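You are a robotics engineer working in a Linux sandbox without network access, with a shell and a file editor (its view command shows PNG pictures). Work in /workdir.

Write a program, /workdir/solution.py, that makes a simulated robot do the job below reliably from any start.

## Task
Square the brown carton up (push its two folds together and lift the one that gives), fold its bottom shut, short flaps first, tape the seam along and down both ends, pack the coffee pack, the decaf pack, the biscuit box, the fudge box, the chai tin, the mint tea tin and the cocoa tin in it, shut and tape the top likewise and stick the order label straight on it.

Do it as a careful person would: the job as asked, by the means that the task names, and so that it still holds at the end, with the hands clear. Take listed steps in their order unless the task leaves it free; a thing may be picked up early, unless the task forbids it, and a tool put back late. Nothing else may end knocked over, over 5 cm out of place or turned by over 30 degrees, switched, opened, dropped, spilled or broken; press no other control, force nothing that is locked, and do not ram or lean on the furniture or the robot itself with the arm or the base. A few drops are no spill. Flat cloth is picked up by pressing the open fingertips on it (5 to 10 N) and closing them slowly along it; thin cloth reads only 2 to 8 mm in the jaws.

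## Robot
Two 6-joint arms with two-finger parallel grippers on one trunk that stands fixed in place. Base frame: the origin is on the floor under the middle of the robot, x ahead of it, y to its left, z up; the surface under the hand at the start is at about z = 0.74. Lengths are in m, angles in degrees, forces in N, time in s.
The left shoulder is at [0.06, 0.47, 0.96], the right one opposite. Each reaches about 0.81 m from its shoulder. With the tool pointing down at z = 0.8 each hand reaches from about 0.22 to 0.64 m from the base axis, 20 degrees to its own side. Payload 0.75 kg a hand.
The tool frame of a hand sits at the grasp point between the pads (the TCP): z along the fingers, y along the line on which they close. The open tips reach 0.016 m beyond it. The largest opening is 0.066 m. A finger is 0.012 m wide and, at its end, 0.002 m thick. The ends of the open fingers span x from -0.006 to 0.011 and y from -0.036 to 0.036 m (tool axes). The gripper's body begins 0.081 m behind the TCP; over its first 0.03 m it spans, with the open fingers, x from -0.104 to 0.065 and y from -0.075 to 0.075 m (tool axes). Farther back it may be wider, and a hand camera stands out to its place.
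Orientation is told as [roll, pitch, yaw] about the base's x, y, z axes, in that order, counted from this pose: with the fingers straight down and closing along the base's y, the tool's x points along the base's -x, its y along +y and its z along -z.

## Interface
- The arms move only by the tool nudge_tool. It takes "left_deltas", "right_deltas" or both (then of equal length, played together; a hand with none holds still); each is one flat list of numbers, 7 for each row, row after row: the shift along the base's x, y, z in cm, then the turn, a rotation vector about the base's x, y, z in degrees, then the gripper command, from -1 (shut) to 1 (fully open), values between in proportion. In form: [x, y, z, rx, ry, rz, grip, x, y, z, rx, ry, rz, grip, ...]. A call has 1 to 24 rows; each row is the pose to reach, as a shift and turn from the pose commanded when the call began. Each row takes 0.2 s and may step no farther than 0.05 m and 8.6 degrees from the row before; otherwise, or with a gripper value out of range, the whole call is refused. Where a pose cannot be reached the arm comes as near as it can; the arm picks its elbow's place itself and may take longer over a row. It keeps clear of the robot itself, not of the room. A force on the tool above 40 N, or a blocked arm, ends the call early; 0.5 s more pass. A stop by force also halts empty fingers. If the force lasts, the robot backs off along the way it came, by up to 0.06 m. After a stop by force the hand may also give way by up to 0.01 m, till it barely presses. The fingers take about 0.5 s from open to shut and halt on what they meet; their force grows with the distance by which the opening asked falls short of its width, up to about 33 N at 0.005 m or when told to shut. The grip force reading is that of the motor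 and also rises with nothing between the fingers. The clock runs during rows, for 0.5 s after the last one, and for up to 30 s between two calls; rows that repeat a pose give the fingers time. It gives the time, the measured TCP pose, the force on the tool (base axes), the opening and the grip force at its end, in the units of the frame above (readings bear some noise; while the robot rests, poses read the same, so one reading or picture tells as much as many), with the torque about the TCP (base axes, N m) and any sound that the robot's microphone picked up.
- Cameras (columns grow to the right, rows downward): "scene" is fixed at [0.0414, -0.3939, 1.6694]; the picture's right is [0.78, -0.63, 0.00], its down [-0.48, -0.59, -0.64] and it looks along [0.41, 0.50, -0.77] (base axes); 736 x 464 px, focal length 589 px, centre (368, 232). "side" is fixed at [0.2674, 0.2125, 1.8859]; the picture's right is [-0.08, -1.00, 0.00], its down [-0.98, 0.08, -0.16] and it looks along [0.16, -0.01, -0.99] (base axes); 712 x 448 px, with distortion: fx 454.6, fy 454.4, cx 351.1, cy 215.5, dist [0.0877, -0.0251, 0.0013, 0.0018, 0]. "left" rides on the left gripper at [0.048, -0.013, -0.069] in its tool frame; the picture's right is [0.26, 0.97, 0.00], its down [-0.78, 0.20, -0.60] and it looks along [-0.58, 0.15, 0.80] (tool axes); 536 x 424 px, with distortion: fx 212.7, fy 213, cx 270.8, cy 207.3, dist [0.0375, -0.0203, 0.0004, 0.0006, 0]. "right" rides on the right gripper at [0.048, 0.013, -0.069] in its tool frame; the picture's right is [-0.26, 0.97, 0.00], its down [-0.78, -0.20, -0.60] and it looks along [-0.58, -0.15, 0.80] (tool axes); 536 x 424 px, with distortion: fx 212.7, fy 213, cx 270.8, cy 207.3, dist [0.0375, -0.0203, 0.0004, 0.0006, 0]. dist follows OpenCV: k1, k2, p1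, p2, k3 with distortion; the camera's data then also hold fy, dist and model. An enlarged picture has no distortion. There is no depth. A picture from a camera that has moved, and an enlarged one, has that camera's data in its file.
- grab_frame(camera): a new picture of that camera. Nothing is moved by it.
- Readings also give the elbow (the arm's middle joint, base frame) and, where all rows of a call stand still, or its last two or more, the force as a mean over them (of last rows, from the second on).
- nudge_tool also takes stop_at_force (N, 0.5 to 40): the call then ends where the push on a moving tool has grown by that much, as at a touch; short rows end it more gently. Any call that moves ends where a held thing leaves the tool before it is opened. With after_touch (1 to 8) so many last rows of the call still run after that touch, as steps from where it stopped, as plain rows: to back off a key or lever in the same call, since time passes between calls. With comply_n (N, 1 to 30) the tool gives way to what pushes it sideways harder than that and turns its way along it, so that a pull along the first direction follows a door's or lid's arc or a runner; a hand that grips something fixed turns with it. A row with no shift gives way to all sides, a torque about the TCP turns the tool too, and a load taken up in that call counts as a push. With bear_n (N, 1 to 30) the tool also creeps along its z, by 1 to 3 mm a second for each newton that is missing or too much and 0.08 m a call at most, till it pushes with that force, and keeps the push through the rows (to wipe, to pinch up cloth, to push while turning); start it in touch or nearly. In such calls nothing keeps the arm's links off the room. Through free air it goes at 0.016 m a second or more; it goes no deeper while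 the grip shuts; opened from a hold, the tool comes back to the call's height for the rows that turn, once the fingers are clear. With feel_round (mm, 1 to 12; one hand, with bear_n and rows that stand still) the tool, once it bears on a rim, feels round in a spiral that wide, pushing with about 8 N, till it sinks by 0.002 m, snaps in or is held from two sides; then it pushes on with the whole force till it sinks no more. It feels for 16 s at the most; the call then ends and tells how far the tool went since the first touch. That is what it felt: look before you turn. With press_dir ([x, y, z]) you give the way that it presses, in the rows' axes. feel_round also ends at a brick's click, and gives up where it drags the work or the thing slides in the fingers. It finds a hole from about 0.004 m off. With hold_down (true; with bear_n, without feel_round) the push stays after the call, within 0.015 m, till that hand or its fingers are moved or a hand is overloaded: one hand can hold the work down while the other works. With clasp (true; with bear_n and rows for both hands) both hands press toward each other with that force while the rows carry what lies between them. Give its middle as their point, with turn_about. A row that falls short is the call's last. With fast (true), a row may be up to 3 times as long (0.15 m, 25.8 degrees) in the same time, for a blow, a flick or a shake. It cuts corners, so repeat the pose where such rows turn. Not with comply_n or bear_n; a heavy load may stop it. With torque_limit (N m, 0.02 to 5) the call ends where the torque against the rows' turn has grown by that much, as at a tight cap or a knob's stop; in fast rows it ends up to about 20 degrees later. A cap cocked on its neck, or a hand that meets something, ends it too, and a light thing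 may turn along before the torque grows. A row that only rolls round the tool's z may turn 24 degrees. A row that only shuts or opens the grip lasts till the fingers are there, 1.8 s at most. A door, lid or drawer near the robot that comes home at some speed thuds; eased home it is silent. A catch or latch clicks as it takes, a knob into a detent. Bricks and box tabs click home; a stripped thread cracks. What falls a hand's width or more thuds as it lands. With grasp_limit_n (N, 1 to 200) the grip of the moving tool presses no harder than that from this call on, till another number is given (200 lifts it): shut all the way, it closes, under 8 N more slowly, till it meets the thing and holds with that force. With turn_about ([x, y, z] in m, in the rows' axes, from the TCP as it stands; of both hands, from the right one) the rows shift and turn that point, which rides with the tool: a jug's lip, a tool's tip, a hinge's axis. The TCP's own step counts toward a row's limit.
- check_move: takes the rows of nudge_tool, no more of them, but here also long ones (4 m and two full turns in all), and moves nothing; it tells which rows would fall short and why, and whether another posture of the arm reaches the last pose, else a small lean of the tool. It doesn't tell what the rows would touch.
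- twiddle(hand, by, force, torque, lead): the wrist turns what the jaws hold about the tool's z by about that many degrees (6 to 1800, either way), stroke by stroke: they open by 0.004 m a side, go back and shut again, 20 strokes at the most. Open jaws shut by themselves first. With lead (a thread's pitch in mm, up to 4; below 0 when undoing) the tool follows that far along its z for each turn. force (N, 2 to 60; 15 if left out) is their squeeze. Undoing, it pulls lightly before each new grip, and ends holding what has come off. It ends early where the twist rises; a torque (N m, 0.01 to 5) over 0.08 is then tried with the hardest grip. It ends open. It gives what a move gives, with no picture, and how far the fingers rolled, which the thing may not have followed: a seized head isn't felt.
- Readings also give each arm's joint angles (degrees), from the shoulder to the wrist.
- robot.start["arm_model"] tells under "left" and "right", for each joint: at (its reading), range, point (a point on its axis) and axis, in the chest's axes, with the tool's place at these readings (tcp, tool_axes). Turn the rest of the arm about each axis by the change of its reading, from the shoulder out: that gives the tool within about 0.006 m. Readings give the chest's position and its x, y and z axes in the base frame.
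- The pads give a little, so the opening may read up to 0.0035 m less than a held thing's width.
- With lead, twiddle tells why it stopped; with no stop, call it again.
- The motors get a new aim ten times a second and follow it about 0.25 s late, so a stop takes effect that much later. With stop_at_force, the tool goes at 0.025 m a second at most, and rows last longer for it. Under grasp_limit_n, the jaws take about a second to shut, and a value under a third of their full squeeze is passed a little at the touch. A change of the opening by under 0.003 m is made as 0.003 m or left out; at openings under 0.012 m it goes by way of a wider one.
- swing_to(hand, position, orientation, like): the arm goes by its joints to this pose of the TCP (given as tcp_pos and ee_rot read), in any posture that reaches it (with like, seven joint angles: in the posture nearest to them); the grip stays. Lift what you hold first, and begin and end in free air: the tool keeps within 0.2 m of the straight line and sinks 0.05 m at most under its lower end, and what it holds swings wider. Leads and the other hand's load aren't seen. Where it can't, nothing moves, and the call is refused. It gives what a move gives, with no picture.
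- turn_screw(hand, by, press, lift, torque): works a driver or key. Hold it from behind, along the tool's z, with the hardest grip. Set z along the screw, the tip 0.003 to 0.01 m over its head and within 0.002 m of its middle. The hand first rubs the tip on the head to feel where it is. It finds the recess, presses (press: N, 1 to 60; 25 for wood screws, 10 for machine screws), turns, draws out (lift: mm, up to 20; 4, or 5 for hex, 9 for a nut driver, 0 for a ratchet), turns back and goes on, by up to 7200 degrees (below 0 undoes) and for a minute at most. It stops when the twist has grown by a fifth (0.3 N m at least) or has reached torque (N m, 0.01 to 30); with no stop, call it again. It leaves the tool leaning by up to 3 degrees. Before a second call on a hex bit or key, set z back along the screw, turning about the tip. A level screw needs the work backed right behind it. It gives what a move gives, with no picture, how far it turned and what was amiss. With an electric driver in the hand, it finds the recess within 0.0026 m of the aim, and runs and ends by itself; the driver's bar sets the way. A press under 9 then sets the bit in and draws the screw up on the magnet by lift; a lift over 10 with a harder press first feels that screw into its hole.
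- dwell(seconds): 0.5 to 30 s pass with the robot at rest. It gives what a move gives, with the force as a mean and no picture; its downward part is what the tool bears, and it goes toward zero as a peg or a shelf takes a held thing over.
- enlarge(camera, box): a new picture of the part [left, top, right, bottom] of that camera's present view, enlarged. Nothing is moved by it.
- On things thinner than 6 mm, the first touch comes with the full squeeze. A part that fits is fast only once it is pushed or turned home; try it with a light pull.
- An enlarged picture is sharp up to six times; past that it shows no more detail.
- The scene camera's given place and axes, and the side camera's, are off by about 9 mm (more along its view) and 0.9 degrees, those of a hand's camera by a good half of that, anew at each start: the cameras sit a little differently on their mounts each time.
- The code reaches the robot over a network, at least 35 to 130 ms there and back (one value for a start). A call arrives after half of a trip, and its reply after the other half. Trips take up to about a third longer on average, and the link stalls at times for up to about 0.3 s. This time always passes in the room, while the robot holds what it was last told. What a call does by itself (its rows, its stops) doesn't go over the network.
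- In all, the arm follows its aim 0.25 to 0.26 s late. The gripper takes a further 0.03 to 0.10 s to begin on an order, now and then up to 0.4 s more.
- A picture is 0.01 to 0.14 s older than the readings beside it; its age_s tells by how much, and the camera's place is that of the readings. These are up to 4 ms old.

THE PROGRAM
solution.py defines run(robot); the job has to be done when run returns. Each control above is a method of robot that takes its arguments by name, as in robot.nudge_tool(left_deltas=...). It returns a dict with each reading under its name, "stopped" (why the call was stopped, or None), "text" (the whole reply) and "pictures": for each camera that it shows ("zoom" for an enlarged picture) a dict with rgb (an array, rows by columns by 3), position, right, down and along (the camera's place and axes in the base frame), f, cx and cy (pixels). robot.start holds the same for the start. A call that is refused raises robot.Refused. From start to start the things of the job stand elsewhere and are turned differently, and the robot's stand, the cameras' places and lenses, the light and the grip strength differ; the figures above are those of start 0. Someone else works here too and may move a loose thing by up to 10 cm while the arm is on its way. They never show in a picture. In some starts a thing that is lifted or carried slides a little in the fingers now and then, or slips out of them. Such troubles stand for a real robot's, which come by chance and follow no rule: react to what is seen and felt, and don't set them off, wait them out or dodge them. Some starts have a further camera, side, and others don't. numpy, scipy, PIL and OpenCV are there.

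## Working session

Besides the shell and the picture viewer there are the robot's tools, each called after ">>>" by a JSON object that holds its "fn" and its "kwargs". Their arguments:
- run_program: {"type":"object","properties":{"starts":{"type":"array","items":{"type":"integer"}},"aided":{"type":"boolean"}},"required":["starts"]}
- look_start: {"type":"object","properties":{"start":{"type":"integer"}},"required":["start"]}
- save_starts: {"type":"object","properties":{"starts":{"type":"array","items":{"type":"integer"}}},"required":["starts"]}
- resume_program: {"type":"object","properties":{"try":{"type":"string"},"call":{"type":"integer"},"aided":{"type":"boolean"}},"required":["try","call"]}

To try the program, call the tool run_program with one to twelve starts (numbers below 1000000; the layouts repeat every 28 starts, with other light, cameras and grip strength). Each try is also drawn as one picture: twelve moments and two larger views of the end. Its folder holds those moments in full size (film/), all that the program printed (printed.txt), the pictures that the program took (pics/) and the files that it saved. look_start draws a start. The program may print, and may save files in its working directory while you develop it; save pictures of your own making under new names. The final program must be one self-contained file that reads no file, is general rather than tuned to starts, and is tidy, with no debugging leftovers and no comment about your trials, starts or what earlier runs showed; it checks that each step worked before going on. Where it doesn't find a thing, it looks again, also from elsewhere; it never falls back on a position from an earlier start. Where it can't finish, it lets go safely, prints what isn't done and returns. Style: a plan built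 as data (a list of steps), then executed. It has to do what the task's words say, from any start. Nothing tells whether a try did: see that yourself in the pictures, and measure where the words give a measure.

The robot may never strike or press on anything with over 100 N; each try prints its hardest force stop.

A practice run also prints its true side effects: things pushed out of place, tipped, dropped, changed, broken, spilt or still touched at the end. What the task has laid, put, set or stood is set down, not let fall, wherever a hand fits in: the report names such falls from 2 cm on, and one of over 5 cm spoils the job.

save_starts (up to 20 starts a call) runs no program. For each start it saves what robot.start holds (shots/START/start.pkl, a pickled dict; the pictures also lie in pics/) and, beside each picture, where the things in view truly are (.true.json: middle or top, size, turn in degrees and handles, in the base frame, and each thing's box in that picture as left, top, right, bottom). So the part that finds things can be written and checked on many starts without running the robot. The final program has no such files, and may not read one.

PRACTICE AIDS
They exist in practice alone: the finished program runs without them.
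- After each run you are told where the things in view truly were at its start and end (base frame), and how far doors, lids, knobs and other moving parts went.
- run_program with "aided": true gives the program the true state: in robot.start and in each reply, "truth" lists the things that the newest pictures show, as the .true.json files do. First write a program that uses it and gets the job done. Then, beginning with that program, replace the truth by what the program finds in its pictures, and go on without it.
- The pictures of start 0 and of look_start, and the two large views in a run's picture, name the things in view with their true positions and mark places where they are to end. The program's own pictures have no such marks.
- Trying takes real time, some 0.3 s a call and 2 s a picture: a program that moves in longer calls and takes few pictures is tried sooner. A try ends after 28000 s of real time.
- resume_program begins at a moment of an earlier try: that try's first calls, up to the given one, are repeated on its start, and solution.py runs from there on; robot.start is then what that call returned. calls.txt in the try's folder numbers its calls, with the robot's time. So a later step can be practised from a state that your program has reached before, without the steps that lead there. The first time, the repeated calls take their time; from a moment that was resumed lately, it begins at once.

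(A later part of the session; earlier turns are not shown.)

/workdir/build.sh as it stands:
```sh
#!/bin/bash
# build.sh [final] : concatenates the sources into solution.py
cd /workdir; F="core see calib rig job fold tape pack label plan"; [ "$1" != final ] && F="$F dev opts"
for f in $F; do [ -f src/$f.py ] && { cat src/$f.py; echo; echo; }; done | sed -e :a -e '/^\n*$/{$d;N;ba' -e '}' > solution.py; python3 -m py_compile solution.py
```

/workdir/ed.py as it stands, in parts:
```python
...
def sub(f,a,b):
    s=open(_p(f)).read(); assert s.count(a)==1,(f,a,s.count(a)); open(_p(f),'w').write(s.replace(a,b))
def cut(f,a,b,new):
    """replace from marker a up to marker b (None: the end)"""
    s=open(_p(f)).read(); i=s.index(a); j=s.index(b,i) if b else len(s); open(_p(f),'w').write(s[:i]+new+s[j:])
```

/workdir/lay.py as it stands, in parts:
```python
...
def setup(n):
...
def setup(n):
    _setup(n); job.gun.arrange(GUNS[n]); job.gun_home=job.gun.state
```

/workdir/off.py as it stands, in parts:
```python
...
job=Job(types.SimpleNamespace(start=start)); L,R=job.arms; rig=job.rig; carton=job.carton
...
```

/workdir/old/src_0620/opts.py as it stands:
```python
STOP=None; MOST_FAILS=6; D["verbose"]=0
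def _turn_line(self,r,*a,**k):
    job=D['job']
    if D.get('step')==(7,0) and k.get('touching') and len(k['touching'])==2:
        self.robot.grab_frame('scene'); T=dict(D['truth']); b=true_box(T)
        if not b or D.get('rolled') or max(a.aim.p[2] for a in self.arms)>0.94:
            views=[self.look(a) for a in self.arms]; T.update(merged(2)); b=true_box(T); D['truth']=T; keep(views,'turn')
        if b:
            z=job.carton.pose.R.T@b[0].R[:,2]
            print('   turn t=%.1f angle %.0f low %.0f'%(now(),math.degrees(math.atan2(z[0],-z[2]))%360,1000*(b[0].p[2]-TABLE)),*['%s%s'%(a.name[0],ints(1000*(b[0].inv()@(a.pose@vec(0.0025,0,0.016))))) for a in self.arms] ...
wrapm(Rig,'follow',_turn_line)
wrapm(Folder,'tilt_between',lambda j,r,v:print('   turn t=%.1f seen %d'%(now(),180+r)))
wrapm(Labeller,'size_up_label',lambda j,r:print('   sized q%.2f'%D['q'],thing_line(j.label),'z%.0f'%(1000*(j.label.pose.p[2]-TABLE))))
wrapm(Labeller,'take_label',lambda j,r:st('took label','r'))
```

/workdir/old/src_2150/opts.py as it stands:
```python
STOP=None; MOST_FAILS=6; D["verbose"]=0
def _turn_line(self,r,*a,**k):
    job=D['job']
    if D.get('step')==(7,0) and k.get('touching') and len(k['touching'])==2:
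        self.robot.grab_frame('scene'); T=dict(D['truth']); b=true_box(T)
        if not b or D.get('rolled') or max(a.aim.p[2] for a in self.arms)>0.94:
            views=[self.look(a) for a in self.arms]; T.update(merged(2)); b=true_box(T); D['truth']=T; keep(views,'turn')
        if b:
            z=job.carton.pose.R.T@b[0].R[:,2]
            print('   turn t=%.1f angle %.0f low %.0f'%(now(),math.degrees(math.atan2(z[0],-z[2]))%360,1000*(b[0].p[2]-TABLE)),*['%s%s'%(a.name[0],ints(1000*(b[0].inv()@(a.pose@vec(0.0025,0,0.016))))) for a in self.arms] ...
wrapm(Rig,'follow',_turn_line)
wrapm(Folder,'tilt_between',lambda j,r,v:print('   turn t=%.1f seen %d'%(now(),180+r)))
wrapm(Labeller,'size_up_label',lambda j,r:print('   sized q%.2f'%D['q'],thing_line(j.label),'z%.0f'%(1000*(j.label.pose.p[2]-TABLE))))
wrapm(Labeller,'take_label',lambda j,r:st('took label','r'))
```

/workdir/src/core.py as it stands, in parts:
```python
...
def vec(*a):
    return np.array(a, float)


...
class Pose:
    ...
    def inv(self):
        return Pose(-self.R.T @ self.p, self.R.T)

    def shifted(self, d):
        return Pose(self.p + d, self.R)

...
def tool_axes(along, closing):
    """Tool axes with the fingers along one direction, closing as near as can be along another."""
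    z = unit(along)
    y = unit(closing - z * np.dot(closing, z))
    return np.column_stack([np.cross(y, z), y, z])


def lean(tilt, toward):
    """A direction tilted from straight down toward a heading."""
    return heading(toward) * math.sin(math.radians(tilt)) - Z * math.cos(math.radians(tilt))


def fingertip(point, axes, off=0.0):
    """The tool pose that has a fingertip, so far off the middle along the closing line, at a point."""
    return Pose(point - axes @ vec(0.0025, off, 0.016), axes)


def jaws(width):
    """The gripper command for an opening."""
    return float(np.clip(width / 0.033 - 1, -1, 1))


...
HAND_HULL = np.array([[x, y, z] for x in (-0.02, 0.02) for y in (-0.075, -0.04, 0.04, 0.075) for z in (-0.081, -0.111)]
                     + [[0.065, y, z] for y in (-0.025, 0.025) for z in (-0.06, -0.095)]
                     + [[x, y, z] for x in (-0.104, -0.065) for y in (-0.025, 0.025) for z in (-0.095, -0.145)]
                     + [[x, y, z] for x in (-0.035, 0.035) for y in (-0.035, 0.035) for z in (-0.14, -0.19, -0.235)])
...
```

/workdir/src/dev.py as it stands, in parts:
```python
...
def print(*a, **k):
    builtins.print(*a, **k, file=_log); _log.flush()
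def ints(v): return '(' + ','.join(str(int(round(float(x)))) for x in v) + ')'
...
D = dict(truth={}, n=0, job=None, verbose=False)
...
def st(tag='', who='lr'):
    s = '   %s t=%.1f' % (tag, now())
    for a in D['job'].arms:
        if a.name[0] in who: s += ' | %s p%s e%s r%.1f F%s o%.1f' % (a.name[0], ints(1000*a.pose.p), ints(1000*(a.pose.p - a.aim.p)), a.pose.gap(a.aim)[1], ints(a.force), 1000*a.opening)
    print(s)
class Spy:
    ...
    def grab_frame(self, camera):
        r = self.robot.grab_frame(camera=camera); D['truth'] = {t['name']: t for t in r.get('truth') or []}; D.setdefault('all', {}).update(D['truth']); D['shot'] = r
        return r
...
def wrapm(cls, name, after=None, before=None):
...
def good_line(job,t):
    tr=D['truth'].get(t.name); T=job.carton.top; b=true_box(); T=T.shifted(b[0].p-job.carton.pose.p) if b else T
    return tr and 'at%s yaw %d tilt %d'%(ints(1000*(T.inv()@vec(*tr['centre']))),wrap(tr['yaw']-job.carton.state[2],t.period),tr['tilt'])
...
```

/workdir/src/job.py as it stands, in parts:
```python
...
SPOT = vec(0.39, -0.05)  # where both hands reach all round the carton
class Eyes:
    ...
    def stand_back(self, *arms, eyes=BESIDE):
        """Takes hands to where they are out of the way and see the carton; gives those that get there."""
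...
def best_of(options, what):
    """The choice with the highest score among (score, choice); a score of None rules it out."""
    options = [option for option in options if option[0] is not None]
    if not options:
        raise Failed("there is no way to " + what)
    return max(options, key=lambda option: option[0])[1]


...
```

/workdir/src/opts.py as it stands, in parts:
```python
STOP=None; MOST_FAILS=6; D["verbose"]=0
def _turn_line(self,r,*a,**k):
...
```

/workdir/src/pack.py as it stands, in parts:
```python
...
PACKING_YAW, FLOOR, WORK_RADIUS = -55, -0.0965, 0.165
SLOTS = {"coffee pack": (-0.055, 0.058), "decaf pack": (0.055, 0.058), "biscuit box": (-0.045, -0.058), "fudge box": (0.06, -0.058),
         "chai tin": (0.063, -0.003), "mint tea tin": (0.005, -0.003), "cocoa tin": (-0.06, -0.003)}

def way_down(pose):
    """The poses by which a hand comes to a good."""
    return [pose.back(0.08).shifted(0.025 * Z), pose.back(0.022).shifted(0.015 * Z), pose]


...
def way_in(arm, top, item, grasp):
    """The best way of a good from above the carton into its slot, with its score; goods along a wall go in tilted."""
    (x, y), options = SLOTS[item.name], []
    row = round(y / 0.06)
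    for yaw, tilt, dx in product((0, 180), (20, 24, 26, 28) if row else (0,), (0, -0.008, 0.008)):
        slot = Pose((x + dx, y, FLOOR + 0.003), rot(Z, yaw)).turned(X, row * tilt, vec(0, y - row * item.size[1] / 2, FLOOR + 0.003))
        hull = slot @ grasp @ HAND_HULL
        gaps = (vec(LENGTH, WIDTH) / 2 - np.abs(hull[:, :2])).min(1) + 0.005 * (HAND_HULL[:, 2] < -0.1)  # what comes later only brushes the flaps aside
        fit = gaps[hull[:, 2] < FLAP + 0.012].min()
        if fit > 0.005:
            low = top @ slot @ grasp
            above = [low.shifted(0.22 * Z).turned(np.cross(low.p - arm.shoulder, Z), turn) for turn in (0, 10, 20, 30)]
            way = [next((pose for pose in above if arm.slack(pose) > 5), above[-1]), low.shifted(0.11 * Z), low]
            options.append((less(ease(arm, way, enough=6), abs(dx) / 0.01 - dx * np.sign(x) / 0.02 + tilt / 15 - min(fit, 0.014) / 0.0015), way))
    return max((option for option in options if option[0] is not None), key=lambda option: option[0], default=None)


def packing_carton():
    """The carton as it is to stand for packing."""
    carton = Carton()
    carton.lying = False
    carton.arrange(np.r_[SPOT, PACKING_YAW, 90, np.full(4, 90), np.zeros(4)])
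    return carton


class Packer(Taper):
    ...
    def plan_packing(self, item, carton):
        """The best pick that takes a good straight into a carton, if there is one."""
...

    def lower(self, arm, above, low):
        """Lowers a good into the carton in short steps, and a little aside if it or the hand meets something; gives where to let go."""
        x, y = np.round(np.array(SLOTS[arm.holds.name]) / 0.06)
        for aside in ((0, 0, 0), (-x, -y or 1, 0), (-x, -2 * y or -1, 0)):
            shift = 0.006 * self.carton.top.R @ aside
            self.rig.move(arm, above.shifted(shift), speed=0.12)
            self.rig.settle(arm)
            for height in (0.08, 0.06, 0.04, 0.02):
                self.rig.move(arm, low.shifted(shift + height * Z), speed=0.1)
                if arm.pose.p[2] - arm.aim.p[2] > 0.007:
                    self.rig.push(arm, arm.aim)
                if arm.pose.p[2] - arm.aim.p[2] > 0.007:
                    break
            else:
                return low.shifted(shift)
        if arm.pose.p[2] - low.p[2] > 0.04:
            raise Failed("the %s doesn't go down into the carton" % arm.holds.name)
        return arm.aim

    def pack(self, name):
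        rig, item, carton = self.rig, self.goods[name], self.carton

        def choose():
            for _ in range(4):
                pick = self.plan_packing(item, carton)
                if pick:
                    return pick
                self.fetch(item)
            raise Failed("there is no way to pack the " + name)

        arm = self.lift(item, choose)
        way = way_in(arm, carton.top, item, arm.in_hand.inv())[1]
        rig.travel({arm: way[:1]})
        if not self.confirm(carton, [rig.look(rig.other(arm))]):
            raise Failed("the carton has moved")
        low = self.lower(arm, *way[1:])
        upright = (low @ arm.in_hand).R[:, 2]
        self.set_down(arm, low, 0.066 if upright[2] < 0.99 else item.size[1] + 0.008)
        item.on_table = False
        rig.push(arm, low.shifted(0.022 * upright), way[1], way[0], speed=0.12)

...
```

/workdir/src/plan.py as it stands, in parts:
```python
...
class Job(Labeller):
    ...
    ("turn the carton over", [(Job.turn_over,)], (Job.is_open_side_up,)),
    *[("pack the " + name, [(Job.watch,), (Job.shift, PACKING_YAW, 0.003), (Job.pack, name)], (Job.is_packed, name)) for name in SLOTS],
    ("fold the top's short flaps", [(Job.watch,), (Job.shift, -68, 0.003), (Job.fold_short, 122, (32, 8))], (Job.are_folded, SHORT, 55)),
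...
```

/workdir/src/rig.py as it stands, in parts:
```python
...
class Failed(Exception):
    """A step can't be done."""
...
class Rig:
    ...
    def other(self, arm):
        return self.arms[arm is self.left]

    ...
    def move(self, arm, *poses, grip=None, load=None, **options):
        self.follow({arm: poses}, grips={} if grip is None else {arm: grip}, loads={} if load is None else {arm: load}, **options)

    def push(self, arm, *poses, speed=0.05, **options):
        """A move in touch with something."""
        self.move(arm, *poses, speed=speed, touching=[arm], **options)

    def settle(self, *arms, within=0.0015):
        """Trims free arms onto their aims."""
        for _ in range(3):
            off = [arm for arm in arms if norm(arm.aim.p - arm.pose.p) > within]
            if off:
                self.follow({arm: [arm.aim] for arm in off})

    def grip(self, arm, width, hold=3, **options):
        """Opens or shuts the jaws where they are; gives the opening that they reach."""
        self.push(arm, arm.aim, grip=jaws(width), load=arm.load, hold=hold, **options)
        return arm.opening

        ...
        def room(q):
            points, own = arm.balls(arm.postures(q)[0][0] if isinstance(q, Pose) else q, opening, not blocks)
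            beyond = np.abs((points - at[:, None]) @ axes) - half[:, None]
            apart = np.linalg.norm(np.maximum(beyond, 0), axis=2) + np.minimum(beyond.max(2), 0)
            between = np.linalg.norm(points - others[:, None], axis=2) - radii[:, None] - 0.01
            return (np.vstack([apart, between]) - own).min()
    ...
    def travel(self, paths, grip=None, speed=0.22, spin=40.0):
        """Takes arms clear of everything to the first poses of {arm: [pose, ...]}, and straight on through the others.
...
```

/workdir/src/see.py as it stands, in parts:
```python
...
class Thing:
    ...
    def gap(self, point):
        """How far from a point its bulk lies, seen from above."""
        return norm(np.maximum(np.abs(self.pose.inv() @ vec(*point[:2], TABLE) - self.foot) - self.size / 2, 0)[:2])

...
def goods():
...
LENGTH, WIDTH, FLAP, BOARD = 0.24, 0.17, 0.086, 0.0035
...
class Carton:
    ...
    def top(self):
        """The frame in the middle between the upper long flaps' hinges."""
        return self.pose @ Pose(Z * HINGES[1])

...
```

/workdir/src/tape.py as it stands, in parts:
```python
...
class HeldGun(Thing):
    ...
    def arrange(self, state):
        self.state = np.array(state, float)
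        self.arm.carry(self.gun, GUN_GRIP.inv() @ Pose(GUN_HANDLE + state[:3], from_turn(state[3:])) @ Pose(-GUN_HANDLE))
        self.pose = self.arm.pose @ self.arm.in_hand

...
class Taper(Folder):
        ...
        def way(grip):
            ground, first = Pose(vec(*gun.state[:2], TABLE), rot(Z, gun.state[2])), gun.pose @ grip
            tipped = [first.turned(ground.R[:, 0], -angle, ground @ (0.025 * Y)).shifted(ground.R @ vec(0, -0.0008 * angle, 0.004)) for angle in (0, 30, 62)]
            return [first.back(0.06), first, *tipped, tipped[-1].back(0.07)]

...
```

```bash
cd /workdir; cp -r src old/src_0730; cat lay.py; cat ed.py; cat > /tmp/f.py <<'E'
from off import *
from lay import *
import collections
t0=time.time(); none=collections.Counter(); rows=collections.defaultdict(list)
for n in range(28):
    setup(n); pc=packing_carton(); carton.lying=False; carton.arrange(pc.state)
    for name in SLOTS:
        it=job.goods[name]
        if it.gap(SPOT)<WORK_RADIUS: it.on_table=False; continue
        p=job.plan_packing(it,carton)
        if not p: none[name]+=1
        else:
            arm,turn,grasp=p; s,way=way_in(arm,carton.top,it,grasp); low=carton.top.inv()@way[2]; hull=low@HAND_HULL
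            gaps=(vec(LENGTH,WIDTH)/2-np.abs(hull[:,:2])).min(1)+0.005*(HAND_HULL[:,2]<-0.1)
            rows[name].append(((low@grasp.inv()).p[0]*1000,1000*gaps[hull[:,2]<FLAP+0.012].min()))
        it.on_table=False
print(none,time.time()-t0)
for k,v in rows.items(): v=np.array(v); print(k,collections.Counter(np.round(v[:,0]).astype(int).tolist()),'fit',np.percentile(v[:,1],[0,25,50]).round(1))
E
./py /tmp/f.py
```

```text
from off import *
LAY={}
for n in range(28):
    T={}
    for f in glob.glob(f'/workdir/shots/{n}/pics/*.true.json'):
        d=json.load(open(f))
        for t in (d if isinstance(d,list) else d.get('things',d)): T[t['name']]=t
    LAY[n]=T
def setup(n):
    T=LAY[n]; i=T.get('brown carton inside'); 
    if 'brown carton' in T: c=T['brown carton']; p=vec(*c['centre'][:2]); yaw=c['yaw']+90
    else: yaw=i['yaw']+90; p=vec(*i['top'][:2])+0.045*heading(yaw)[:2]
    carton.lying=True; carton.arrange(np.r_[p,yaw,FLAT,np.zeros(8)])
    for t in job.things:
        t.on_table=True
        tr=next((v for k,v in T.items() if k.endswith(t.name)),None)
        if tr: t.arrange([*tr['centre'][:2],tr['yaw']+(90 if t is job.label else 0)])
        else: t.state=t.pose=None
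    job.gun_home=job.gun.state
GUNS=pickle.load(open('/workdir/guns.pkl','rb')); GUNS.update({24:[0.414,-0.476,10],25:[0.464,-0.526,10],26:[0.414,-0.576,10],27:[0.464,-0.426,10]})
_setup=setup
def setup(n):
    _setup(n); job.gun.arrange(GUNS[n]); job.gun_home=job.gun.state
def _p(f): return '/workdir/src/'+f+('' if f.endswith('.py') else '.py')
def sub(f,a,b):
    s=open(_p(f)).read(); assert s.count(a)==1,(f,a,s.count(a)); open(_p(f),'w').write(s.replace(a,b))
def cut(f,a,b,new):
    """replace from marker a up to marker b (None: the end)"""
    s=open(_p(f)).read(); i=s.index(a); j=s.index(b,i) if b else len(s); open(_p(f),'w').write(s[:i]+new+s[j:])
Counter({'fudge box': 10, 'cocoa tin': 7, 'decaf pack': 5, 'biscuit box': 4, 'mint tea tin': 2, 'coffee pack': 1}) 20.576479196548462
coffee pack Counter({-47: 26, -55: 1}) fit [ 9.4 10.5 10.5]
decaf pack Counter({55: 20, 47: 2}) fit [8.4 9.4 9.4]
biscuit box Counter({-45: 23}) fit [10.6 12.1 12.1]
chai tin Counter({63: 27}) fit [7. 7. 7.]
mint tea tin Counter({5: 25}) fit [7. 7. 7.]
cocoa tin Counter({-52: 20}) fit [5.5 5.5 5.5]
fudge box Counter({60: 16, 52: 1}) fit [6.4 6.4 6.4]
```

```bash
cd /workdir; cat > /tmp/e.py <<'E'
from ed import *
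cut('pack','SLOTS = {','\n\ndef way_down','''# the goods' places in the carton, in three rows; they may lie a little farther out along their row
SLOTS = {"coffee pack": (-0.047, 0.058), "decaf pack": (0.058, 0.058), "biscuit box": (-0.045, -0.058), "fudge box": (0.055, -0.058),
         "chai tin": (0.064, -0.002), "mint tea tin": (0.0065, -0.002), "cocoa tin": (-0.051, -0.002)}
''')
sub('pack','''    row = round(y / 0.06)
    for yaw, tilt, dx in product((0, 180), (20, 24, 26, 28) if row else (0,), (0, -0.008, 0.008)):''','''    column, row = round(x / 0.06), round(y / 0.06)
    for yaw, tilt, dx in product((0, 180), (20, 24, 26, 28) if row else (0,), {0.0, 0.006 * column}):''')
sub('pack','abs(dx) / 0.01 - dx * np.sign(x) / 0.02 + tilt / 15','tilt / 15 - abs(dx) / 0.01')
cut('pack','    def lower(self','    def pack(self','''    def make_way(self, name):
        """Parts the goods beside a slot of the middle row with the backs of the fingers, which will need that room."""
        rig, item = self.rig, self.goods[name]
        if round(SLOTS[name][1] / 0.06):
            return
        grasps = [fingertip(0.018 * Z, tool_axes(lean(tilt, 0), Y)) for tilt in range(-36, 37, 6)]
        ways = [(arm, way_in(arm, self.carton.top, item, grasp)) for arm, grasp in product(self.arms, grasps)]
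        arm, (above, over, low) = best_of([(way[0] + 3 * arm.side, (arm, way[1])) for arm, way in ways if way], "reach into the carton")
        self.stand_back(rig.other(arm))
        rig.travel({arm: [above]}, grip=jaws(0.02))
        low = self.lower(arm, name, over, low)
        rig.grip(arm, 0.061, hold=4)
        rig.grip(arm, 0.05)
        rig.push(arm, low.shifted(0.03 * Z), over, above, speed=0.12)

    def lower(self, arm, name, above, low):
        """Lowers a hand to a good's slot in short steps; gives where it ends.

        If it meets something, it tries again a little aside: away from the walls, or lower down from the good's neighbour.
        """
        rig, (column, row), aside = self.rig, np.round(np.array(SLOTS[name]) / 0.06), np.zeros(3)
        is_stuck = lambda: arm.pose.p[2] - arm.aim.p[2] > 0.007
        for across in (-row or 1, -2 * row or -1, 0):
            shift = 0.006 * self.carton.top.R @ aside
            rig.move(arm, above.shifted(shift), speed=0.12)
            rig.settle(arm)
            for height in (0.08, 0.06, 0.04, 0.02, 0):
                if height:
                    rig.move(arm, low.shifted(shift + height * Z), speed=0.1)
                if is_stuck() or not height:
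                    rig.push(arm, low.shifted(shift + height * Z), hold=1)
                if is_stuck():
                    break
            else:
                return arm.aim
            aside = vec(-column, across, 0) if height > 0.03 else vec(column, 0 if row else 0.7 * across, 0)
        if arm.pose.p[2] - low.p[2] > 0.04:
            raise Failed("the hand doesn't get down to the place for the " + name)
        return arm.aim

''')
sub('pack','self.lower(arm, *way[1:])','self.lower(arm, name, *way[1:])')
sub('plan','(Job.shift, PACKING_YAW, 0.003), (Job.pack, name)], (Job.is_packed, name)) for name in SLOTS],','(Job.shift, PACKING_YAW, 0.003), (Job.make_way, name), (Job.pack, name)], (Job.is_packed, name))\n      for name in SLOTS],')
E
./py /tmp/e.py; ./py /tmp/f.py; grep -n "def learn_sag" -A14 src/core.py; grep -n "def order" -A22 src/core.py
```

```text
Counter({'fudge box': 10, 'cocoa tin': 7, 'decaf pack': 5, 'biscuit box': 4, 'mint tea tin': 2, 'coffee pack': 1}) 16.966947317123413
coffee pack Counter({-47: 26, -53: 1}) fit [ 9.4 10.5 10.5]
decaf pack Counter({58: 21, 64: 1}) fit [7.4 9.4 9.4]
biscuit box Counter({-45: 23}) fit [10.6 12.1 12.1]
chai tin Counter({70: 27}) fit [8. 8. 8.]
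mint tea tin Counter({6: 25}) fit [8. 8. 8.]
cocoa tin Counter({-51: 20}) fit [6.5 6.5 6.5]
fudge box Counter({61: 16, 55: 1}) fit [6.4 6.4 6.4]
193:    def learn_sag(self):
194-        """Takes what a free move fell short by as the arm's sag."""
195-        miss = np.r_[self.aim.p - self.pose.p, turn_of(self.aim.R @ self.pose.R.T)]
196-        most = vec(0.012, 0.012, 0.03, 6, 6, 6)
197-        self.sag = np.clip(self.sag + 0.8 * miss, -most, most)
198-
199-    def felt(self):
200-        """The force on the point of contact, from the joints' torques less their friction and the weight carried."""
201-        q = self.joints + self.offsets
202-        tool = self.chain(q)[2]
203-        moved = [self.chain(q + step)[2] for step in np.degrees(1e-4) * np.eye(6)]
204-        rates = lambda point: np.array([other @ point - tool @ point for other in moved]) / 1e-4
205-        spins = np.radians([turn_of(other.R @ tool.R.T) for other in moved]) / 1e-4
206-        friction = JOINT_DRAG * JOINT_STIFFNESS
207-        torques = rates(np.zeros(3)) @ self.force + spins @ self.torque + rates(self.centre)[:, 2] * self.weight + friction * self.sense
185:    def order(self, pose, force, before):
186-        """The pose to command, so that the tool truly gets to this one and pushes there with a force, and its posture."""
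187-        q = self.posture(pose, before)
188-        self.sense = np.clip(self.sense + wrap(q - before) / 0.1, -1, 1)
189-        lead = self.chain(q + JOINT_DRAG * self.sense + self.give(q, force))[2] @ self.chain(q + self.offsets)[2].inv()
190-        order = lead @ pose
191-        return Pose(order.p + self.sag[:3], from_turn(self.sag[3:]) @ order.R), q
192-
193-    def learn_sag(self):
194-        """Takes what a free move fell short by as the arm's sag."""
195-        miss = np.r_[self.aim.p - self.pose.p, turn_of(self.aim.R @ self.pose.R.T)]
196-        most = vec(0.012, 0.012, 0.03, 6, 6, 6)
197-        self.sag = np.clip(self.sag + 0.8 * miss, -most, most)
198-
199-    def felt(self):
200-        """The force on the point of contact, from the joints' torques less their friction and the weight carried."""
201-        q = self.joints + self.offsets
202-        tool = self.chain(q)[2]
203-        moved = [self.chain(q + step)[2] for step in np.degrees(1e-4) * np.eye(6)]
204-        rates = lambda point: np.array([other @ point - tool @ point for other in moved]) / 1e-4
205-        spins = np.radians([turn_of(other.R @ tool.R.T) for other in moved]) / 1e-4
206-        friction = JOINT_DRAG * JOINT_STIFFNESS
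207-        torques = rates(np.zeros(3)) @ self.force + spins @ self.torque + rates(self.centre)[:, 2] * self.weight + friction * self.sense
```

```bash
cd /workdir; cat >> opts_full.py <<'E'
def _inside(j,tag):
    T={}
    for c in ('left','right'): j.rig.robot.grab_frame(c); T.update(D['truth'])
    D['truth']=T; print('   '+tag,*['%s %s'%(n[:4],good_line(j,t)) for n,t in j.goods.items() if not t.on_table and good_line(j,t)])
wrapm(Packer,'make_way',lambda j,r,n:abs(SLOTS[n][1])<0.03 and _inside(j,'parted'))
wrapm(Packer,'lower',lambda j,r,a,n,ab,low:st('lowered %s aside%s'%(n[:4],ints(1000*j.carton.top.R.T@(r.p-low.p))),a.name[0]))
E
cp opts_full.py src/opts.py; sed -i 's/^STOP=None/STOP=(15,0)/' src/opts.py; ./build.sh; ./logs.sh 5 'zzzz' | grep -E '^==|STEP (8|9|12)\.0'; cat logs.sh
```

```text
== runs/206_start17
STEP 8.0 watch  t=415.1 call 257
STEP 9.0 watch  t=481.8 call 301
STEP 12.0 watch  t=611.5 call 392
== runs/206_start24
STEP 8.0 watch  t=383.3 call 239
STEP 9.0 watch  t=449.4 call 283
STEP 12.0 watch  t=632.9 call 417
== runs/206_start25
STEP 8.0 watch  t=402.9 call 253
STEP 9.0 watch  t=464.9 call 296
STEP 12.0 watch  t=625.8 call 415
== runs/206_start26
STEP 8.0 watch  t=465.6 call 279
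STEP 9.0 watch  t=531.3 call 324
STEP 12.0 watch  t=659.5 call 417
== runs/206_start7
STEP 8.0 watch  t=369.5 call 238
STEP 9.0 watch  t=432.0 call 283
STEP 12.0 watch  t=557.7 call 374
#!/bin/bash
[ ${1:-1} -gt 12 ] && { echo "n is a COUNT of last runs"; exit; }
# logs.sh n [grep-v pattern]: logs of the last n runs, with call numbers for the steps
cd /workdir; for R in $(ls -d runs/* | sort -t/ -k2 -n | tail -${1:-1}); do echo "== $R"; python3 - $R "${2:-^$}" <<'PY'
import sys,re
R=sys.argv[1]
try: calls=[(int(l.split()[0]),float(l.split()[1])) for l in open(R+'/calls.txt') if l[0].isdigit()]
except Exception: calls=[]
for l in open(R+'/log.txt'):
    l=l.rstrip()
    if re.search(sys.argv[2],l): continue
    m=re.match(r'(STEP|ALL).* t=([\d.]+)',l)
    if m and calls: l+=' call %d'%min(calls,key=lambda c:abs(c[1]-float(m[2])))[0]
    print(l[:260])
PY
done
```

>>> {"fn": "resume_program", "kwargs": {"try": "206_start17", "call": 392, "aided": true}}

```text
start 17: the program ran to its end; ended at 816 s after 149 calls; force stops 0; side effects: none; picture: runs/207_start17/film.png
truly, at the start (base frame, m): brown carton middle [0.465, 0.018, 0.742], turned -97.0 degrees; coffee pack middle [0.453, 0.272, 0.757], turned 76.0 degrees; brown carton inside top [0.421, 0.024, 0.828], turned -97.0 degrees; decaf pack middle [0.375, 0.28, 0.757], turned -92.0 degrees; biscuit box middle [0.468, 0.446, 0.755], turned -116.0 degrees; fudge box middle [0.6, 0.182, 0.754], turned -137.0 degrees; chai tin middle [0.289, 0.38, 0.758], turned 25.0 degrees; mint tea tin middle [0.359, 0.489, 0.758], turned -50.0 degrees; cocoa tin middle [0.582, 0.404, 0.758], turned -174.0 degrees; order label middle [0.645, -0.32, 0.815], turned -90.0 degrees; brown carton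 back bottom flap middle [0.35, -0.138, 0.752], turned to 0.0 degrees (shut 90.0, open 0.0); brown carton front bottom flap middle [0.372, 0.03, 0.742], turned to 0.0 degrees (shut 90.0, open 0.0); brown carton left bottom flap middle [0.38, 0.065, 0.749], turned to 0.0 degrees (shut 90.0, open 0.0); brown carton back wall middle [0.443, -0.15, 0.752], turned to 178.0 degrees (shut 90.0, open 0.0); brown carton left wall middle [0.47, 0.053, 0.749], turned to 2.0 degrees (shut 90.0, open 0.0); brown carton back top flap middle [0.536, -0.163, 0.752], turned to 0.0 degrees (shut 90.0, open 0.0)
truly, at the end (base frame, m): brown carton middle [0.453, 0.005, 0.792], turned -55.0 degrees; coffee pack middle [0.404, 0.029, 0.764], turned -54.0 degrees; brown carton inside top [0.382, -0.045, 0.748], turned -55.0 degrees; decaf pack middle [0.46, -0.051, 0.764], turned -55.0 degrees; biscuit box middle [0.305, -0.043, 0.762], turned 124.0 degrees; fudge box middle [0.368, -0.135, 0.761], turned 125.0 degrees; chai tin middle [0.42, -0.106, 0.765], turned -145.0 degrees; mint tea tin middle [0.386, -0.054, 0.762], turned -55.0 degrees; cocoa tin middle [0.353, -0.006, 0.765], turned 125.0 degrees; order label middle [0.645, -0.32, 0.815], turned -90.0 degrees; brown carton left top flap middle [0.314, 0.053, 0.882], turned to 0.1 degrees (shut 90.0, open 0.0); brown carton front top flap middle [0.452, 0.005, 0.886], turned to 1.1 degrees (shut 90.0, open 0.0); brown carton back top flap middle [0.314, -0.099, 0.886], turned to 0.6 degrees (shut 90.0, open 0.0); brown carton left wall middle [0.314, 0.053, 0.792], turned to 87.7 degrees (shut 90.0, open 0.0); brown carton right top flap middle [0.453, -0.147, 0.882], turned to -0.1 degrees (shut 90.0, open 0.0); brown carton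 back wall middle [0.314, -0.1, 0.792], turned to 92.3 degrees (shut 90.0, open 0.0)
truly, parts that move: brown carton back bottom flap turns from 90 (shut) to 0 (open) degrees: 0 at the start, -0.6 to 90.4 on the way, 90.2 at the end; brown carton front bottom flap turns from 90 (shut) to 0 (open) degrees: 0 at the start, 0 to 90.4 on the way, 90.2 at the end; brown carton left bottom flap turns from 90 (shut) to 0 (open) degrees: 0 at the start, 0 to 154.2 on the way, 89.9 at the end; brown carton back wall turns from 90 (shut) to 0 (open) degrees: 178 at the start, 45 to 178 on the way, 92.3 at the end; brown carton left wall turns from 90 (shut) to 0 (open) degrees: 2 at the start, 2 to 135 on the way, 87.7 at the end; brown carton back top flap turns from 90 (shut) to 0 (open) degrees: 0 at the start, -1.2 to 0.8 on the way, 0.6 at the end; brown carton left top flap turns from 90 (shut) to 0 (open) degrees: 0 at the start, 0 to 0.1 on the way, 0.1 at the end; brown carton front top flap turns from 90 (shut) to 0 (open) degrees: 0 at the start, -0.1 to 3 on the way, 1.1 at the end
```

```bash
cd /workdir; ./logs.sh 1 'confirm True|watch t=|STEP \d+\.\d (watch|shift)'
```

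```text
== runs/207_start17
resume (np.float64(0.0), (12, 0))
STEP 12.2 make_way chai tin t=616.8 call 396
   lowered chai aside(0,0,0) t=632.7 | l p(422,-99,780) e(-1,1,-2) r0.5 F(-6,9,2) o19.2
   parted coff at(-48,57,-79) yaw 0 tilt 0 deca at(47,62,-79) yaw 0 tilt 0 bisc at(-47,-60,-81) yaw 0 tilt 0 fudg at(63,-63,-82) yaw 0 tilt 0
STEP 12.3 pack chai tin t=643.6 call 411
   lifted chai tin t=659 left g(-7,0,33) z(54,0,-84) o47.4
   lowered chai aside(0,0,0) t=674.2 | l p(423,-101,784) e(0,0,1) r0.4 F(0,-2,2) o47.4
   set down t=676.4 | l p(422,-100,781) e(-1,1,-2) r0.1 F(-3,5,5) o54.8
   inside True fit 0.78 at(69,-3,-78) yaw 0 tilt 0
STEP 13.2 make_way mint tea tin t=689.1 call 444
   lowered mint aside(0,0,0) t=704.8 | l p(390,-51,785) e(1,1,1) r0.3 F(2,-2,3) o19.2
   parted coff at(-50,59,-79) yaw 2 tilt 0 deca at(46,62,-79) yaw 0 tilt 0 bisc at(-47,-61,-81) yaw -2 tilt 0 fudg at(64,-62,-82) yaw 0 tilt 0 chai at(69,-3,-78) yaw 0 tilt 0
STEP 13.3 pack mint tea tin t=711.5 call 459
   lifted mint tea tin t=725 left g(-4,0,34) z(41,0,-91) o47.4
   lowered mint aside(0,0,0) t=738.0 | l p(388,-49,785) e(0,1,1) r0.3 F(1,-1,3) o47.4
   set down t=740.2 | l p(388,-49,781) e(0,1,-3) r0.2 F(4,-4,3) o55.5
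   inside True fit 0.66 at(7,-2,-81) yaw 0 tilt 0
STEP 14.2 make_way cocoa tin t=753.0 call 490
   lowered coco aside(0,0,0) t=768.0 | l p(359,-7,785) e(0,0,1) r0.2 F(0,-1,2) o19.6
   parted coff at(-51,60,-79) yaw 1 tilt 0 deca at(46,61,-79) yaw 0 tilt 0 bisc at(-48,-62,-81) yaw 0 tilt 0 fudg at(64,-62,-82) yaw 0 tilt 0 chai at(69,-3,-78) yaw 0 tilt 0 mint at(7,-2,-81) yaw 0 tilt 0
STEP 14.3 pack cocoa tin t=774.2 call 504
   pick_out True q0.90 coco(6,3,0)
   lifted cocoa tin t=791 left g(2,0,34) z(0,0,-100) o47.7
   lowered coco aside(0,0,0) t=803.6 | l p(360,-6,784) e(0,1,-1) r0.2 F(0,-2,2) o47.7
   set down t=806.0 | l p(360,-6,782) e(0,1,-2) r0.1 F(1,-1,2) o55.5
   inside True fit 0.52 at(-51,-2,-78) yaw 0 tilt 0
STEP 15.0 stop t=815.8 call 538
```

```bash
cd /workdir; cat src/tape.py; for f in runs/19[4-9]*/log.txt runs/20[0-6]*/log.txt; do awk -v f=$f '/^STEP/{s=$2} /roller/{ if ($0 ~ /rip/) print f, s, $0}' $f; done | cut -c1-200; cat runs/19[4-9]*/log.txt runs/20[0-6]*/log.txt | grep -c 'STEP .* tape '
```

```text
# ---------------------------------------------------------------- the job: taping

GUN_HANDLE = vec(-0.052, -0.017, 0.029)
GUN_GRIP = Pose(GUN_HANDLE, tool_axes(lean(48, 0), -Y))
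ROLLER = 0.012  # its radius
TAIL = 0.043  # how far the tape goes down each end


class HeldGun(Thing):
    """The gun in a hand; its state is how far it has slid and turned in the fingers."""

    def __init__(self, gun, arm):
        super().__init__(gun.name, gun.parts, gun.blocks)
        self.gun, self.arm = gun, arm
        self.arrange(np.zeros(6))

    def arrange(self, state):
        self.state = np.array(state, float)
        self.arm.carry(self.gun, GUN_GRIP.inv() @ Pose(GUN_HANDLE + state[:3], from_turn(state[3:])) @ Pose(-GUN_HANDLE))
        self.pose = self.arm.pose @ self.arm.in_hand

    def hand_for(self, top, x, z, pitch):
        """The tool pose that has the gun upright over the seam, nose down by a pitch, with its roller at x, z."""
        return top @ Pose((x, 0, z), rot(Y, pitch) @ rot(X, 90)) @ Pose(-self.gun.contact) @ self.arm.in_hand.inv()


class Taper(Folder):
    """Works the tape gun."""

    def ways_to_gun(self, pose):
        """The hand's poses, by height, over its pose at the lying gun, as they are or a little askew or ahead: (score, poses)."""
        for twist, ahead in product(range(-12, 13, 2), (0, 0.005, 0.01, 0.015)):
            over = lambda height, low=pose.turned(Z, twist).shifted(ahead * X): low.shifted(height * Z)
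            yield less(ease(self.right, [over(0.09), over(0)], enough=4), abs(twist) / 5 + ahead / 0.008), over

    def over_gun(self, pose):
        return best_of(self.ways_to_gun(pose), "reach the gun")

    def can_take_gun(self):
        """Whether the hand gets at the lying gun's handle, and the gun lies clear of the carton."""
        pose, room = self.gun.pose @ GUN_GRIP, self.rig.clearance(self.right, 0.052, self.obstacles(self.gun)[1:])
        return any(score is not None and room(over(0)) > 0.003 for score, over in self.ways_to_gun(pose))

    def drag_gun(self):
        """Takes the gun by its handle in whatever way the hand gets at it, and draws it toward its place."""
        rig, right, gun = self.rig, self.right, self.gun

        def ways():
            """The gun's free ways, with what they cost: it turns early or late, wholly or in part, and goes over what it can't go round."""
            blocks, miss, t = self.obstacles(gun)[1:], wrap(self.gun_home - gun.state), np.linspace(0, 1, 9)
            for share, late, lift in product((1, 0.7, 0.4), (1, 2, 0.5), (0.003, 0.085)):
                places = gun.state + miss * np.column_stack([t ** (1 / late), t ** (1 / late), share * t ** late])
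                way = [Pose(vec(x, y, TABLE + lift), rot(Z, yaw)) for x, y, yaw in places]
                gaps = [min(gap_to(blocks, [pose @ ball[:3]]) - ball[3] for ball in gun.balls) for pose in way]
                if min(gaps) > min(0.005, gaps[0] - 0.004):
                    yield 8 * (1 - share) + 60 * lift - min(np.mean(gaps), 0.04) / 0.02, [gun.pose, *way, way[-1].shifted(-lift * Z)]

        def plan():
            options, room = [], rig.clearance(right, 0.052, self.obstacles(gun)[1:])
            for (cost, way), back, tilt, roll in product(ways(), (0, 0.04, 0.08), (48, 25, 0, -20), (1, -1)):
                grip = Pose(GUN_HANDLE - back * X, tool_axes(lean(tilt, 0), roll * Y))
                hand = [(way[0] @ grip).shifted(0.06 * Z)] + [pose @ grip for pose in way] + [(way[-1] @ grip).shifted(0.07 * Z)]
                if ease(right, hand) and (back == 0 or way[1].p[2] < TABLE + 0.01):
                    options.append((less(ease(right, hand, room, 6), cost + back / 0.02), (grip, hand)))
            grip, hand = best_of(options, "reach the gun")
            return {right: hand[:1]}, (grip, hand)

        grip, (_, _, *hand, away) = self.approach(gun, plan)
        rig.move(right, (gun.pose @ grip).shifted(0.03 * Z), gun.pose @ grip, grip=jaws(0.052), speed=0.08)
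        self.grip_gun()
        rig.push(right, *hand[1:], spin=20)
        rig.grip(right, 0.052)
        rig.move(right, away, grip=1)
        gun.arrange(place_of(hand[-1] @ grip.inv()))
        self.find(gun)

    def grip_gun(self):
        if not 0.017 < self.rig.grip(self.right, 0, hold=4, grasp_limit_n=200) < 0.027:
            raise Failed("the gun's handle isn't between the fingers")

    def lay_gun(self):
        """Takes the gun, which has come to stand on its roller, by the top of its roll and tips it back onto its side."""
        rig, right, gun = self.rig, self.right, self.gun

        def way(grip):
            ground, first = Pose(vec(*gun.state[:2], TABLE), rot(Z, gun.state[2])), gun.pose @ grip
            tipped = [first.turned(ground.R[:, 0], -angle, ground @ (0.025 * Y)).shifted(ground.R @ vec(0, -0.0008 * angle, 0.004)) for angle in (0, 30, 62)]
            return [first.back(0.06), first, *tipped, tipped[-1].back(0.07)]

        def plan():
            room = rig.clearance(right, 0.066, self.obstacles(gun))
            grips = [Pose((0.036, 0.0085, 0.029), tool_axes(rot(Z, tilt) @ -Y, roll * Z)).back(0.044) for tilt, roll in product((0, 20, -20, 40), (1, -1))]
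            grip = best_of([(ease(right, way(grip), room), grip) for grip in grips], "lay the gun on its side")
            return {right: way(grip)[:1]}, grip

        _, first, *tipped, away = way(self.approach(gun, plan))
        rig.move(right, first, speed=0.08)
        if not 0.04 < rig.grip(right, 0, hold=4, grasp_limit_n=200) < 0.06:
            raise Failed("the gun's roll isn't between the fingers")
        rig.push(right, *tipped, spin=25)
        rig.grip(right, 0.066)
        rig.push(right, away)
        gun.tip()
        self.find(gun)
        if gun.upright:
            raise Failed("the gun doesn't tip over")

    def take_gun(self):
        rig, right, gun = self.rig, self.right, self.gun
        if gun.upright:
            self.lay_gun()
        for _ in range(3):
            if not (self.is_gun_back() or self.can_take_gun()):
                self.drag_gun()
        over = lambda height: self.over_gun(gun.pose @ GUN_GRIP)(height)
        self.approach(gun, lambda: ({right: [over(0.09), over(0.05)]}, None))
        rig.move(right, over(0.03), grip=jaws(0.052), speed=0.1)
        rig.move(right, over(0.0), speed=0.08)
        self.grip_gun()
        self.held, gun.on_table, gun.has_fallen = HeldGun(gun, right), False, False
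        rig.push(right, right.aim.shifted(0.08 * Z), speed=0.1)
        self.check_gun()

    def sees_gun(self):
        """Looks how far the gun has slid and swung in the fingers; false if that can't be made out."""
        views, held, fits = [self.rig.look(self.right)], self.held, []
        known = held.state
        for slide in (0, 0.008, -0.008, 0.016):
            for swing in (0, 7, -7, -14):
                held.arrange(known + vec(slide, 0, 0, 0, swing, 0))
                fits.append((refine(views, held, (0.01, 0.001, 0.005, 1.5, 8, 2)), held.state))
        fit, state = max(fits, key=lambda fit: fit[0])
        held.arrange(state if fit > 0.5 else known)
        return fit > 0.5

    def check_gun(self):
        if not self.sees_gun():
            raise Failed("the gun isn't in the hand as it should be")

    def put_gun(self):
        """Lays the gun back where it was found."""
        rig, right, gun = self.rig, self.right, self.gun
        over = lambda height: self.over_gun(gun.pose @ Pose(-self.held.state[0] * X) @ GUN_GRIP)(height)
        for _ in range(3):
            if self.is_gun_back():
                return
            if gun.on_table:
                self.take_gun()
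            gun.arrange(self.gun_home)
            rig.travel({right: [over(0.06)]}, speed=0.15, spin=30)
            gun.has_fallen = not self.sees_gun()
            rig.move(right, over(0.018), speed=0.1)
            rig.settle(right, within=0.003)
            self.set_down(right, over(0.002), 0.052)
            rig.move(right, right.aim.shifted(0.07 * Z), grip=1)
            if not self.confirm(gun, [rig.look(right)]):
                self.find(gun)
        raise Failed("the gun isn't back in its place")

    def is_gun_back(self):
        gun = self.gun
        return gun.on_table and not gun.has_fallen and np.all(np.abs(wrap(gun.state - self.gun_home)) < (0.03, 0.025, 18))

    def roll(self, way, normal=Z, force=0.0, trim=0.0):
        """Rolls the gun through points (x, z, pitch) on a face of the carton, steering it onto the middle and, on a wall, to its height.

        The load is trimmed by up to so many newtons to keep up the force.
        """
        rig, left, right, top = self.rig, self.left, self.right, self.carton.top
        for point in way:
            push = -(force + self.extra) * top.R @ normal
            rig.follow({right: [self.held.hand_for(top, *point).shifted(top.R @ self.veer)], left: [self.holding]}, speed=0.06, spin=25,
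                       touching=self.arms, loads={right: push, left: -16 * Z - 0.3 * push * vec(1, 1, 0)})
            self.extra = np.clip(self.extra + 0.5 * (force - right.felt() @ top.R @ normal), -0.4 * trim, trim)
            miss = (top.inv() @ right.pose @ right.contact - point[1] * Z) * vec(0, 1, abs(normal[0]))
            self.veer = np.clip(self.veer - 0.6 * miss, -0.012, 0.012)

    def ease_off(self, point):
        self.extra, self.veer = 0.0, np.zeros(3)
        self.roll([point])

    def hop(self, *way):
        """Takes the gun through the air to its next face."""
        self.extra, self.veer = 0.0, np.zeros(3)
        self.rig.move(self.right, *[self.held.hand_for(self.carton.top, *point) for point in way], speed=0.08, spin=25)
        self.check_gun()
        self.rig.move(self.right, self.held.hand_for(self.carton.top, *way[-1]))
        self.rig.settle(self.right, within=0.003)

    def tape(self):
        """Runs the tape up the far end, along the seam and down the near end, and cuts it there."""
        rig, left, right, top = self.rig, self.left, self.right, self.carton.top
        wall, along = LENGTH / 2 + BOARD + ROLLER, lambda *xs: [(x, ROLLER + BOARD / 2, np.interp(x, [-0.115, 0.115], [35, 60])) for x in xs]
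        rig.travel({right: [self.held.hand_for(top, wall + 0.03, 0.0, 72)]}, speed=0.15, spin=30)
        self.hop((wall + 0.02, 0.008 - TAIL, 78))
        rig.sounds.clear()
        for force in (1, 2, 4, 6.5, 9, 9, 10.5, 12):
            self.roll([(wall, 0.004 - TAIL, 78)], X, force)
            if "rip" in rig.sounds:
                break
            self.check_gun()
        else:
            self.ease_off((wall + 0.02, 0.004 - TAIL, 78))
            raise Failed("the tape doesn't take on the far end")
        self.roll([(wall, 0.006 - TAIL, 78), (wall, -0.024, 78), (wall, -0.008, 76)], X, max(force, 9))
        self.ease_off((wall + 0.002, -0.004, 74))
        self.hop((wall + 0.002, 0.022, 68), (0.112, 0.022, 60))
        self.roll(along(0.11, 0.11, 0.085, 0.06, 0.04), Z, 9, 6)
        self.holding = top @ fingertip(vec(-0.02, 0.062, 0), tool_axes(lean(45, -90), -X))
        rig.move(left, left.aim.shifted(0.02 * Z), self.holding.shifted(0.03 * Z + 0.02 * top.R[:, 1]), self.holding.shifted(0.012 * Z), speed=0.1)
        self.roll(along(0.04, 0.01, -0.02, -0.05, -0.08, -0.104), Z, 9, 6)
        self.ease_off((-0.116, 0.018, 34))
        self.hop((-wall - 0.012, 0.018, 33), (-wall - 0.012, -0.014, 30))
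        self.roll([(-wall, z, 30) for z in (-0.014, -0.016, -0.028, 0.005 - TAIL)], -X, 7, 2)
        is_cut = lambda: rig.sounds[-1] == "snap"
        for pitch, force in ((36, 4), (42, 4), (48, 4), (53, 5), (58, 6.5), (63, 8), (66, 9.5), (66, 11)):
            if not is_cut():
                self.roll([(-wall, 0.012 - TAIL, pitch)], -X, force)
        self.ease_off((-wall - 0.03, -TAIL, 50))
        rig.move(right, self.held.hand_for(top, -wall - 0.03, 0.04, 50), speed=0.1)
        if not is_cut():
            raise Failed("the tape isn't cut")
        rig.move(left, left.aim.shifted(0.02 * Z), left.aim.back(0.08).shifted(0.03 * Z))
        self.stand_back(left)

    def is_taped(self):
        """Whether the upper flaps lie shut, with tape along the seam and down both ends."""
        views, top = self.watch(), self.carton.top
        if not self.are_folded(LONG, 77) or taped_share(views, top, SEAM) < 0.85:
            return False
        for end in (1, -1):
            line = [(end * (LENGTH / 2 + BOARD), 0, z) for z in np.linspace(-0.012, -0.03, 7)]
            pose = self.rig.vantage(self.right, top @ line[3], [top @ vec(end * x, -y, z) for x, y, z in
                                                                ((0.25, 0.06, 0.12), (0.22, 0.1, 0.1), (0.2, 0.1, 0.16), (0.19, 0.15, 0.2))])
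            if pose:
                self.rig.travel({self.right: [pose, pose]})
                views = [self.rig.look(self.right)]
            if taped_share(views, top, line) < 0.6:
                return False
        return True
runs/194_start70/log.txt 17.3      t=880.7 roller (-130,-4,-39) tilt 0.1 skew -0.9 pitch 36 F(-4,3,0) load 3.6 o22.0 left (-3,-3,5) rip
runs/201_start64/log.txt 17.3      t=939.5 roller (-129,-3,-40) tilt 0.1 skew -1.2 pitch 36 F(-6,3,0) load 4.4 o22.1 left (-6,-3,4) rip
runs/201_start66/log.txt 17.3      t=885.7 roller (-128,-2,-39) tilt -0.2 skew -0.9 pitch 36 F(-7,4,1) load 4.8 o22.4 left (-4,-3,7) rip
runs/201_start76/log.txt 17.3      t=994.0 roller (-122,-3,-38) tilt 0.1 skew -2.1 pitch 36 F(-5,3,0) load 5.9 o23.0 left (-1,0,5) rip
runs/206_start24/log.txt 17.3      t=1027.2 roller (-124,-3,-39) tilt -0.2 skew -1.7 pitch 36 F(-5,4,0) load 5.4 o22.8 left (-5,-4,6) rip
runs/206_start26/log.txt 17.3      t=1010.1 roller (-133,2,-13) tilt -0.2 skew -0.1 pitch 30 F(-9,4,3) load 7.0 o21.9 left (-5,-5,6) rip
runs/206_start26/log.txt 17.3      t=1014.2 roller (-130,-3,-39) tilt 0.1 skew -0.9 pitch 36 F(-5,4,0) load 3.9 o21.9 left (-5,-5,6) rip
47
```

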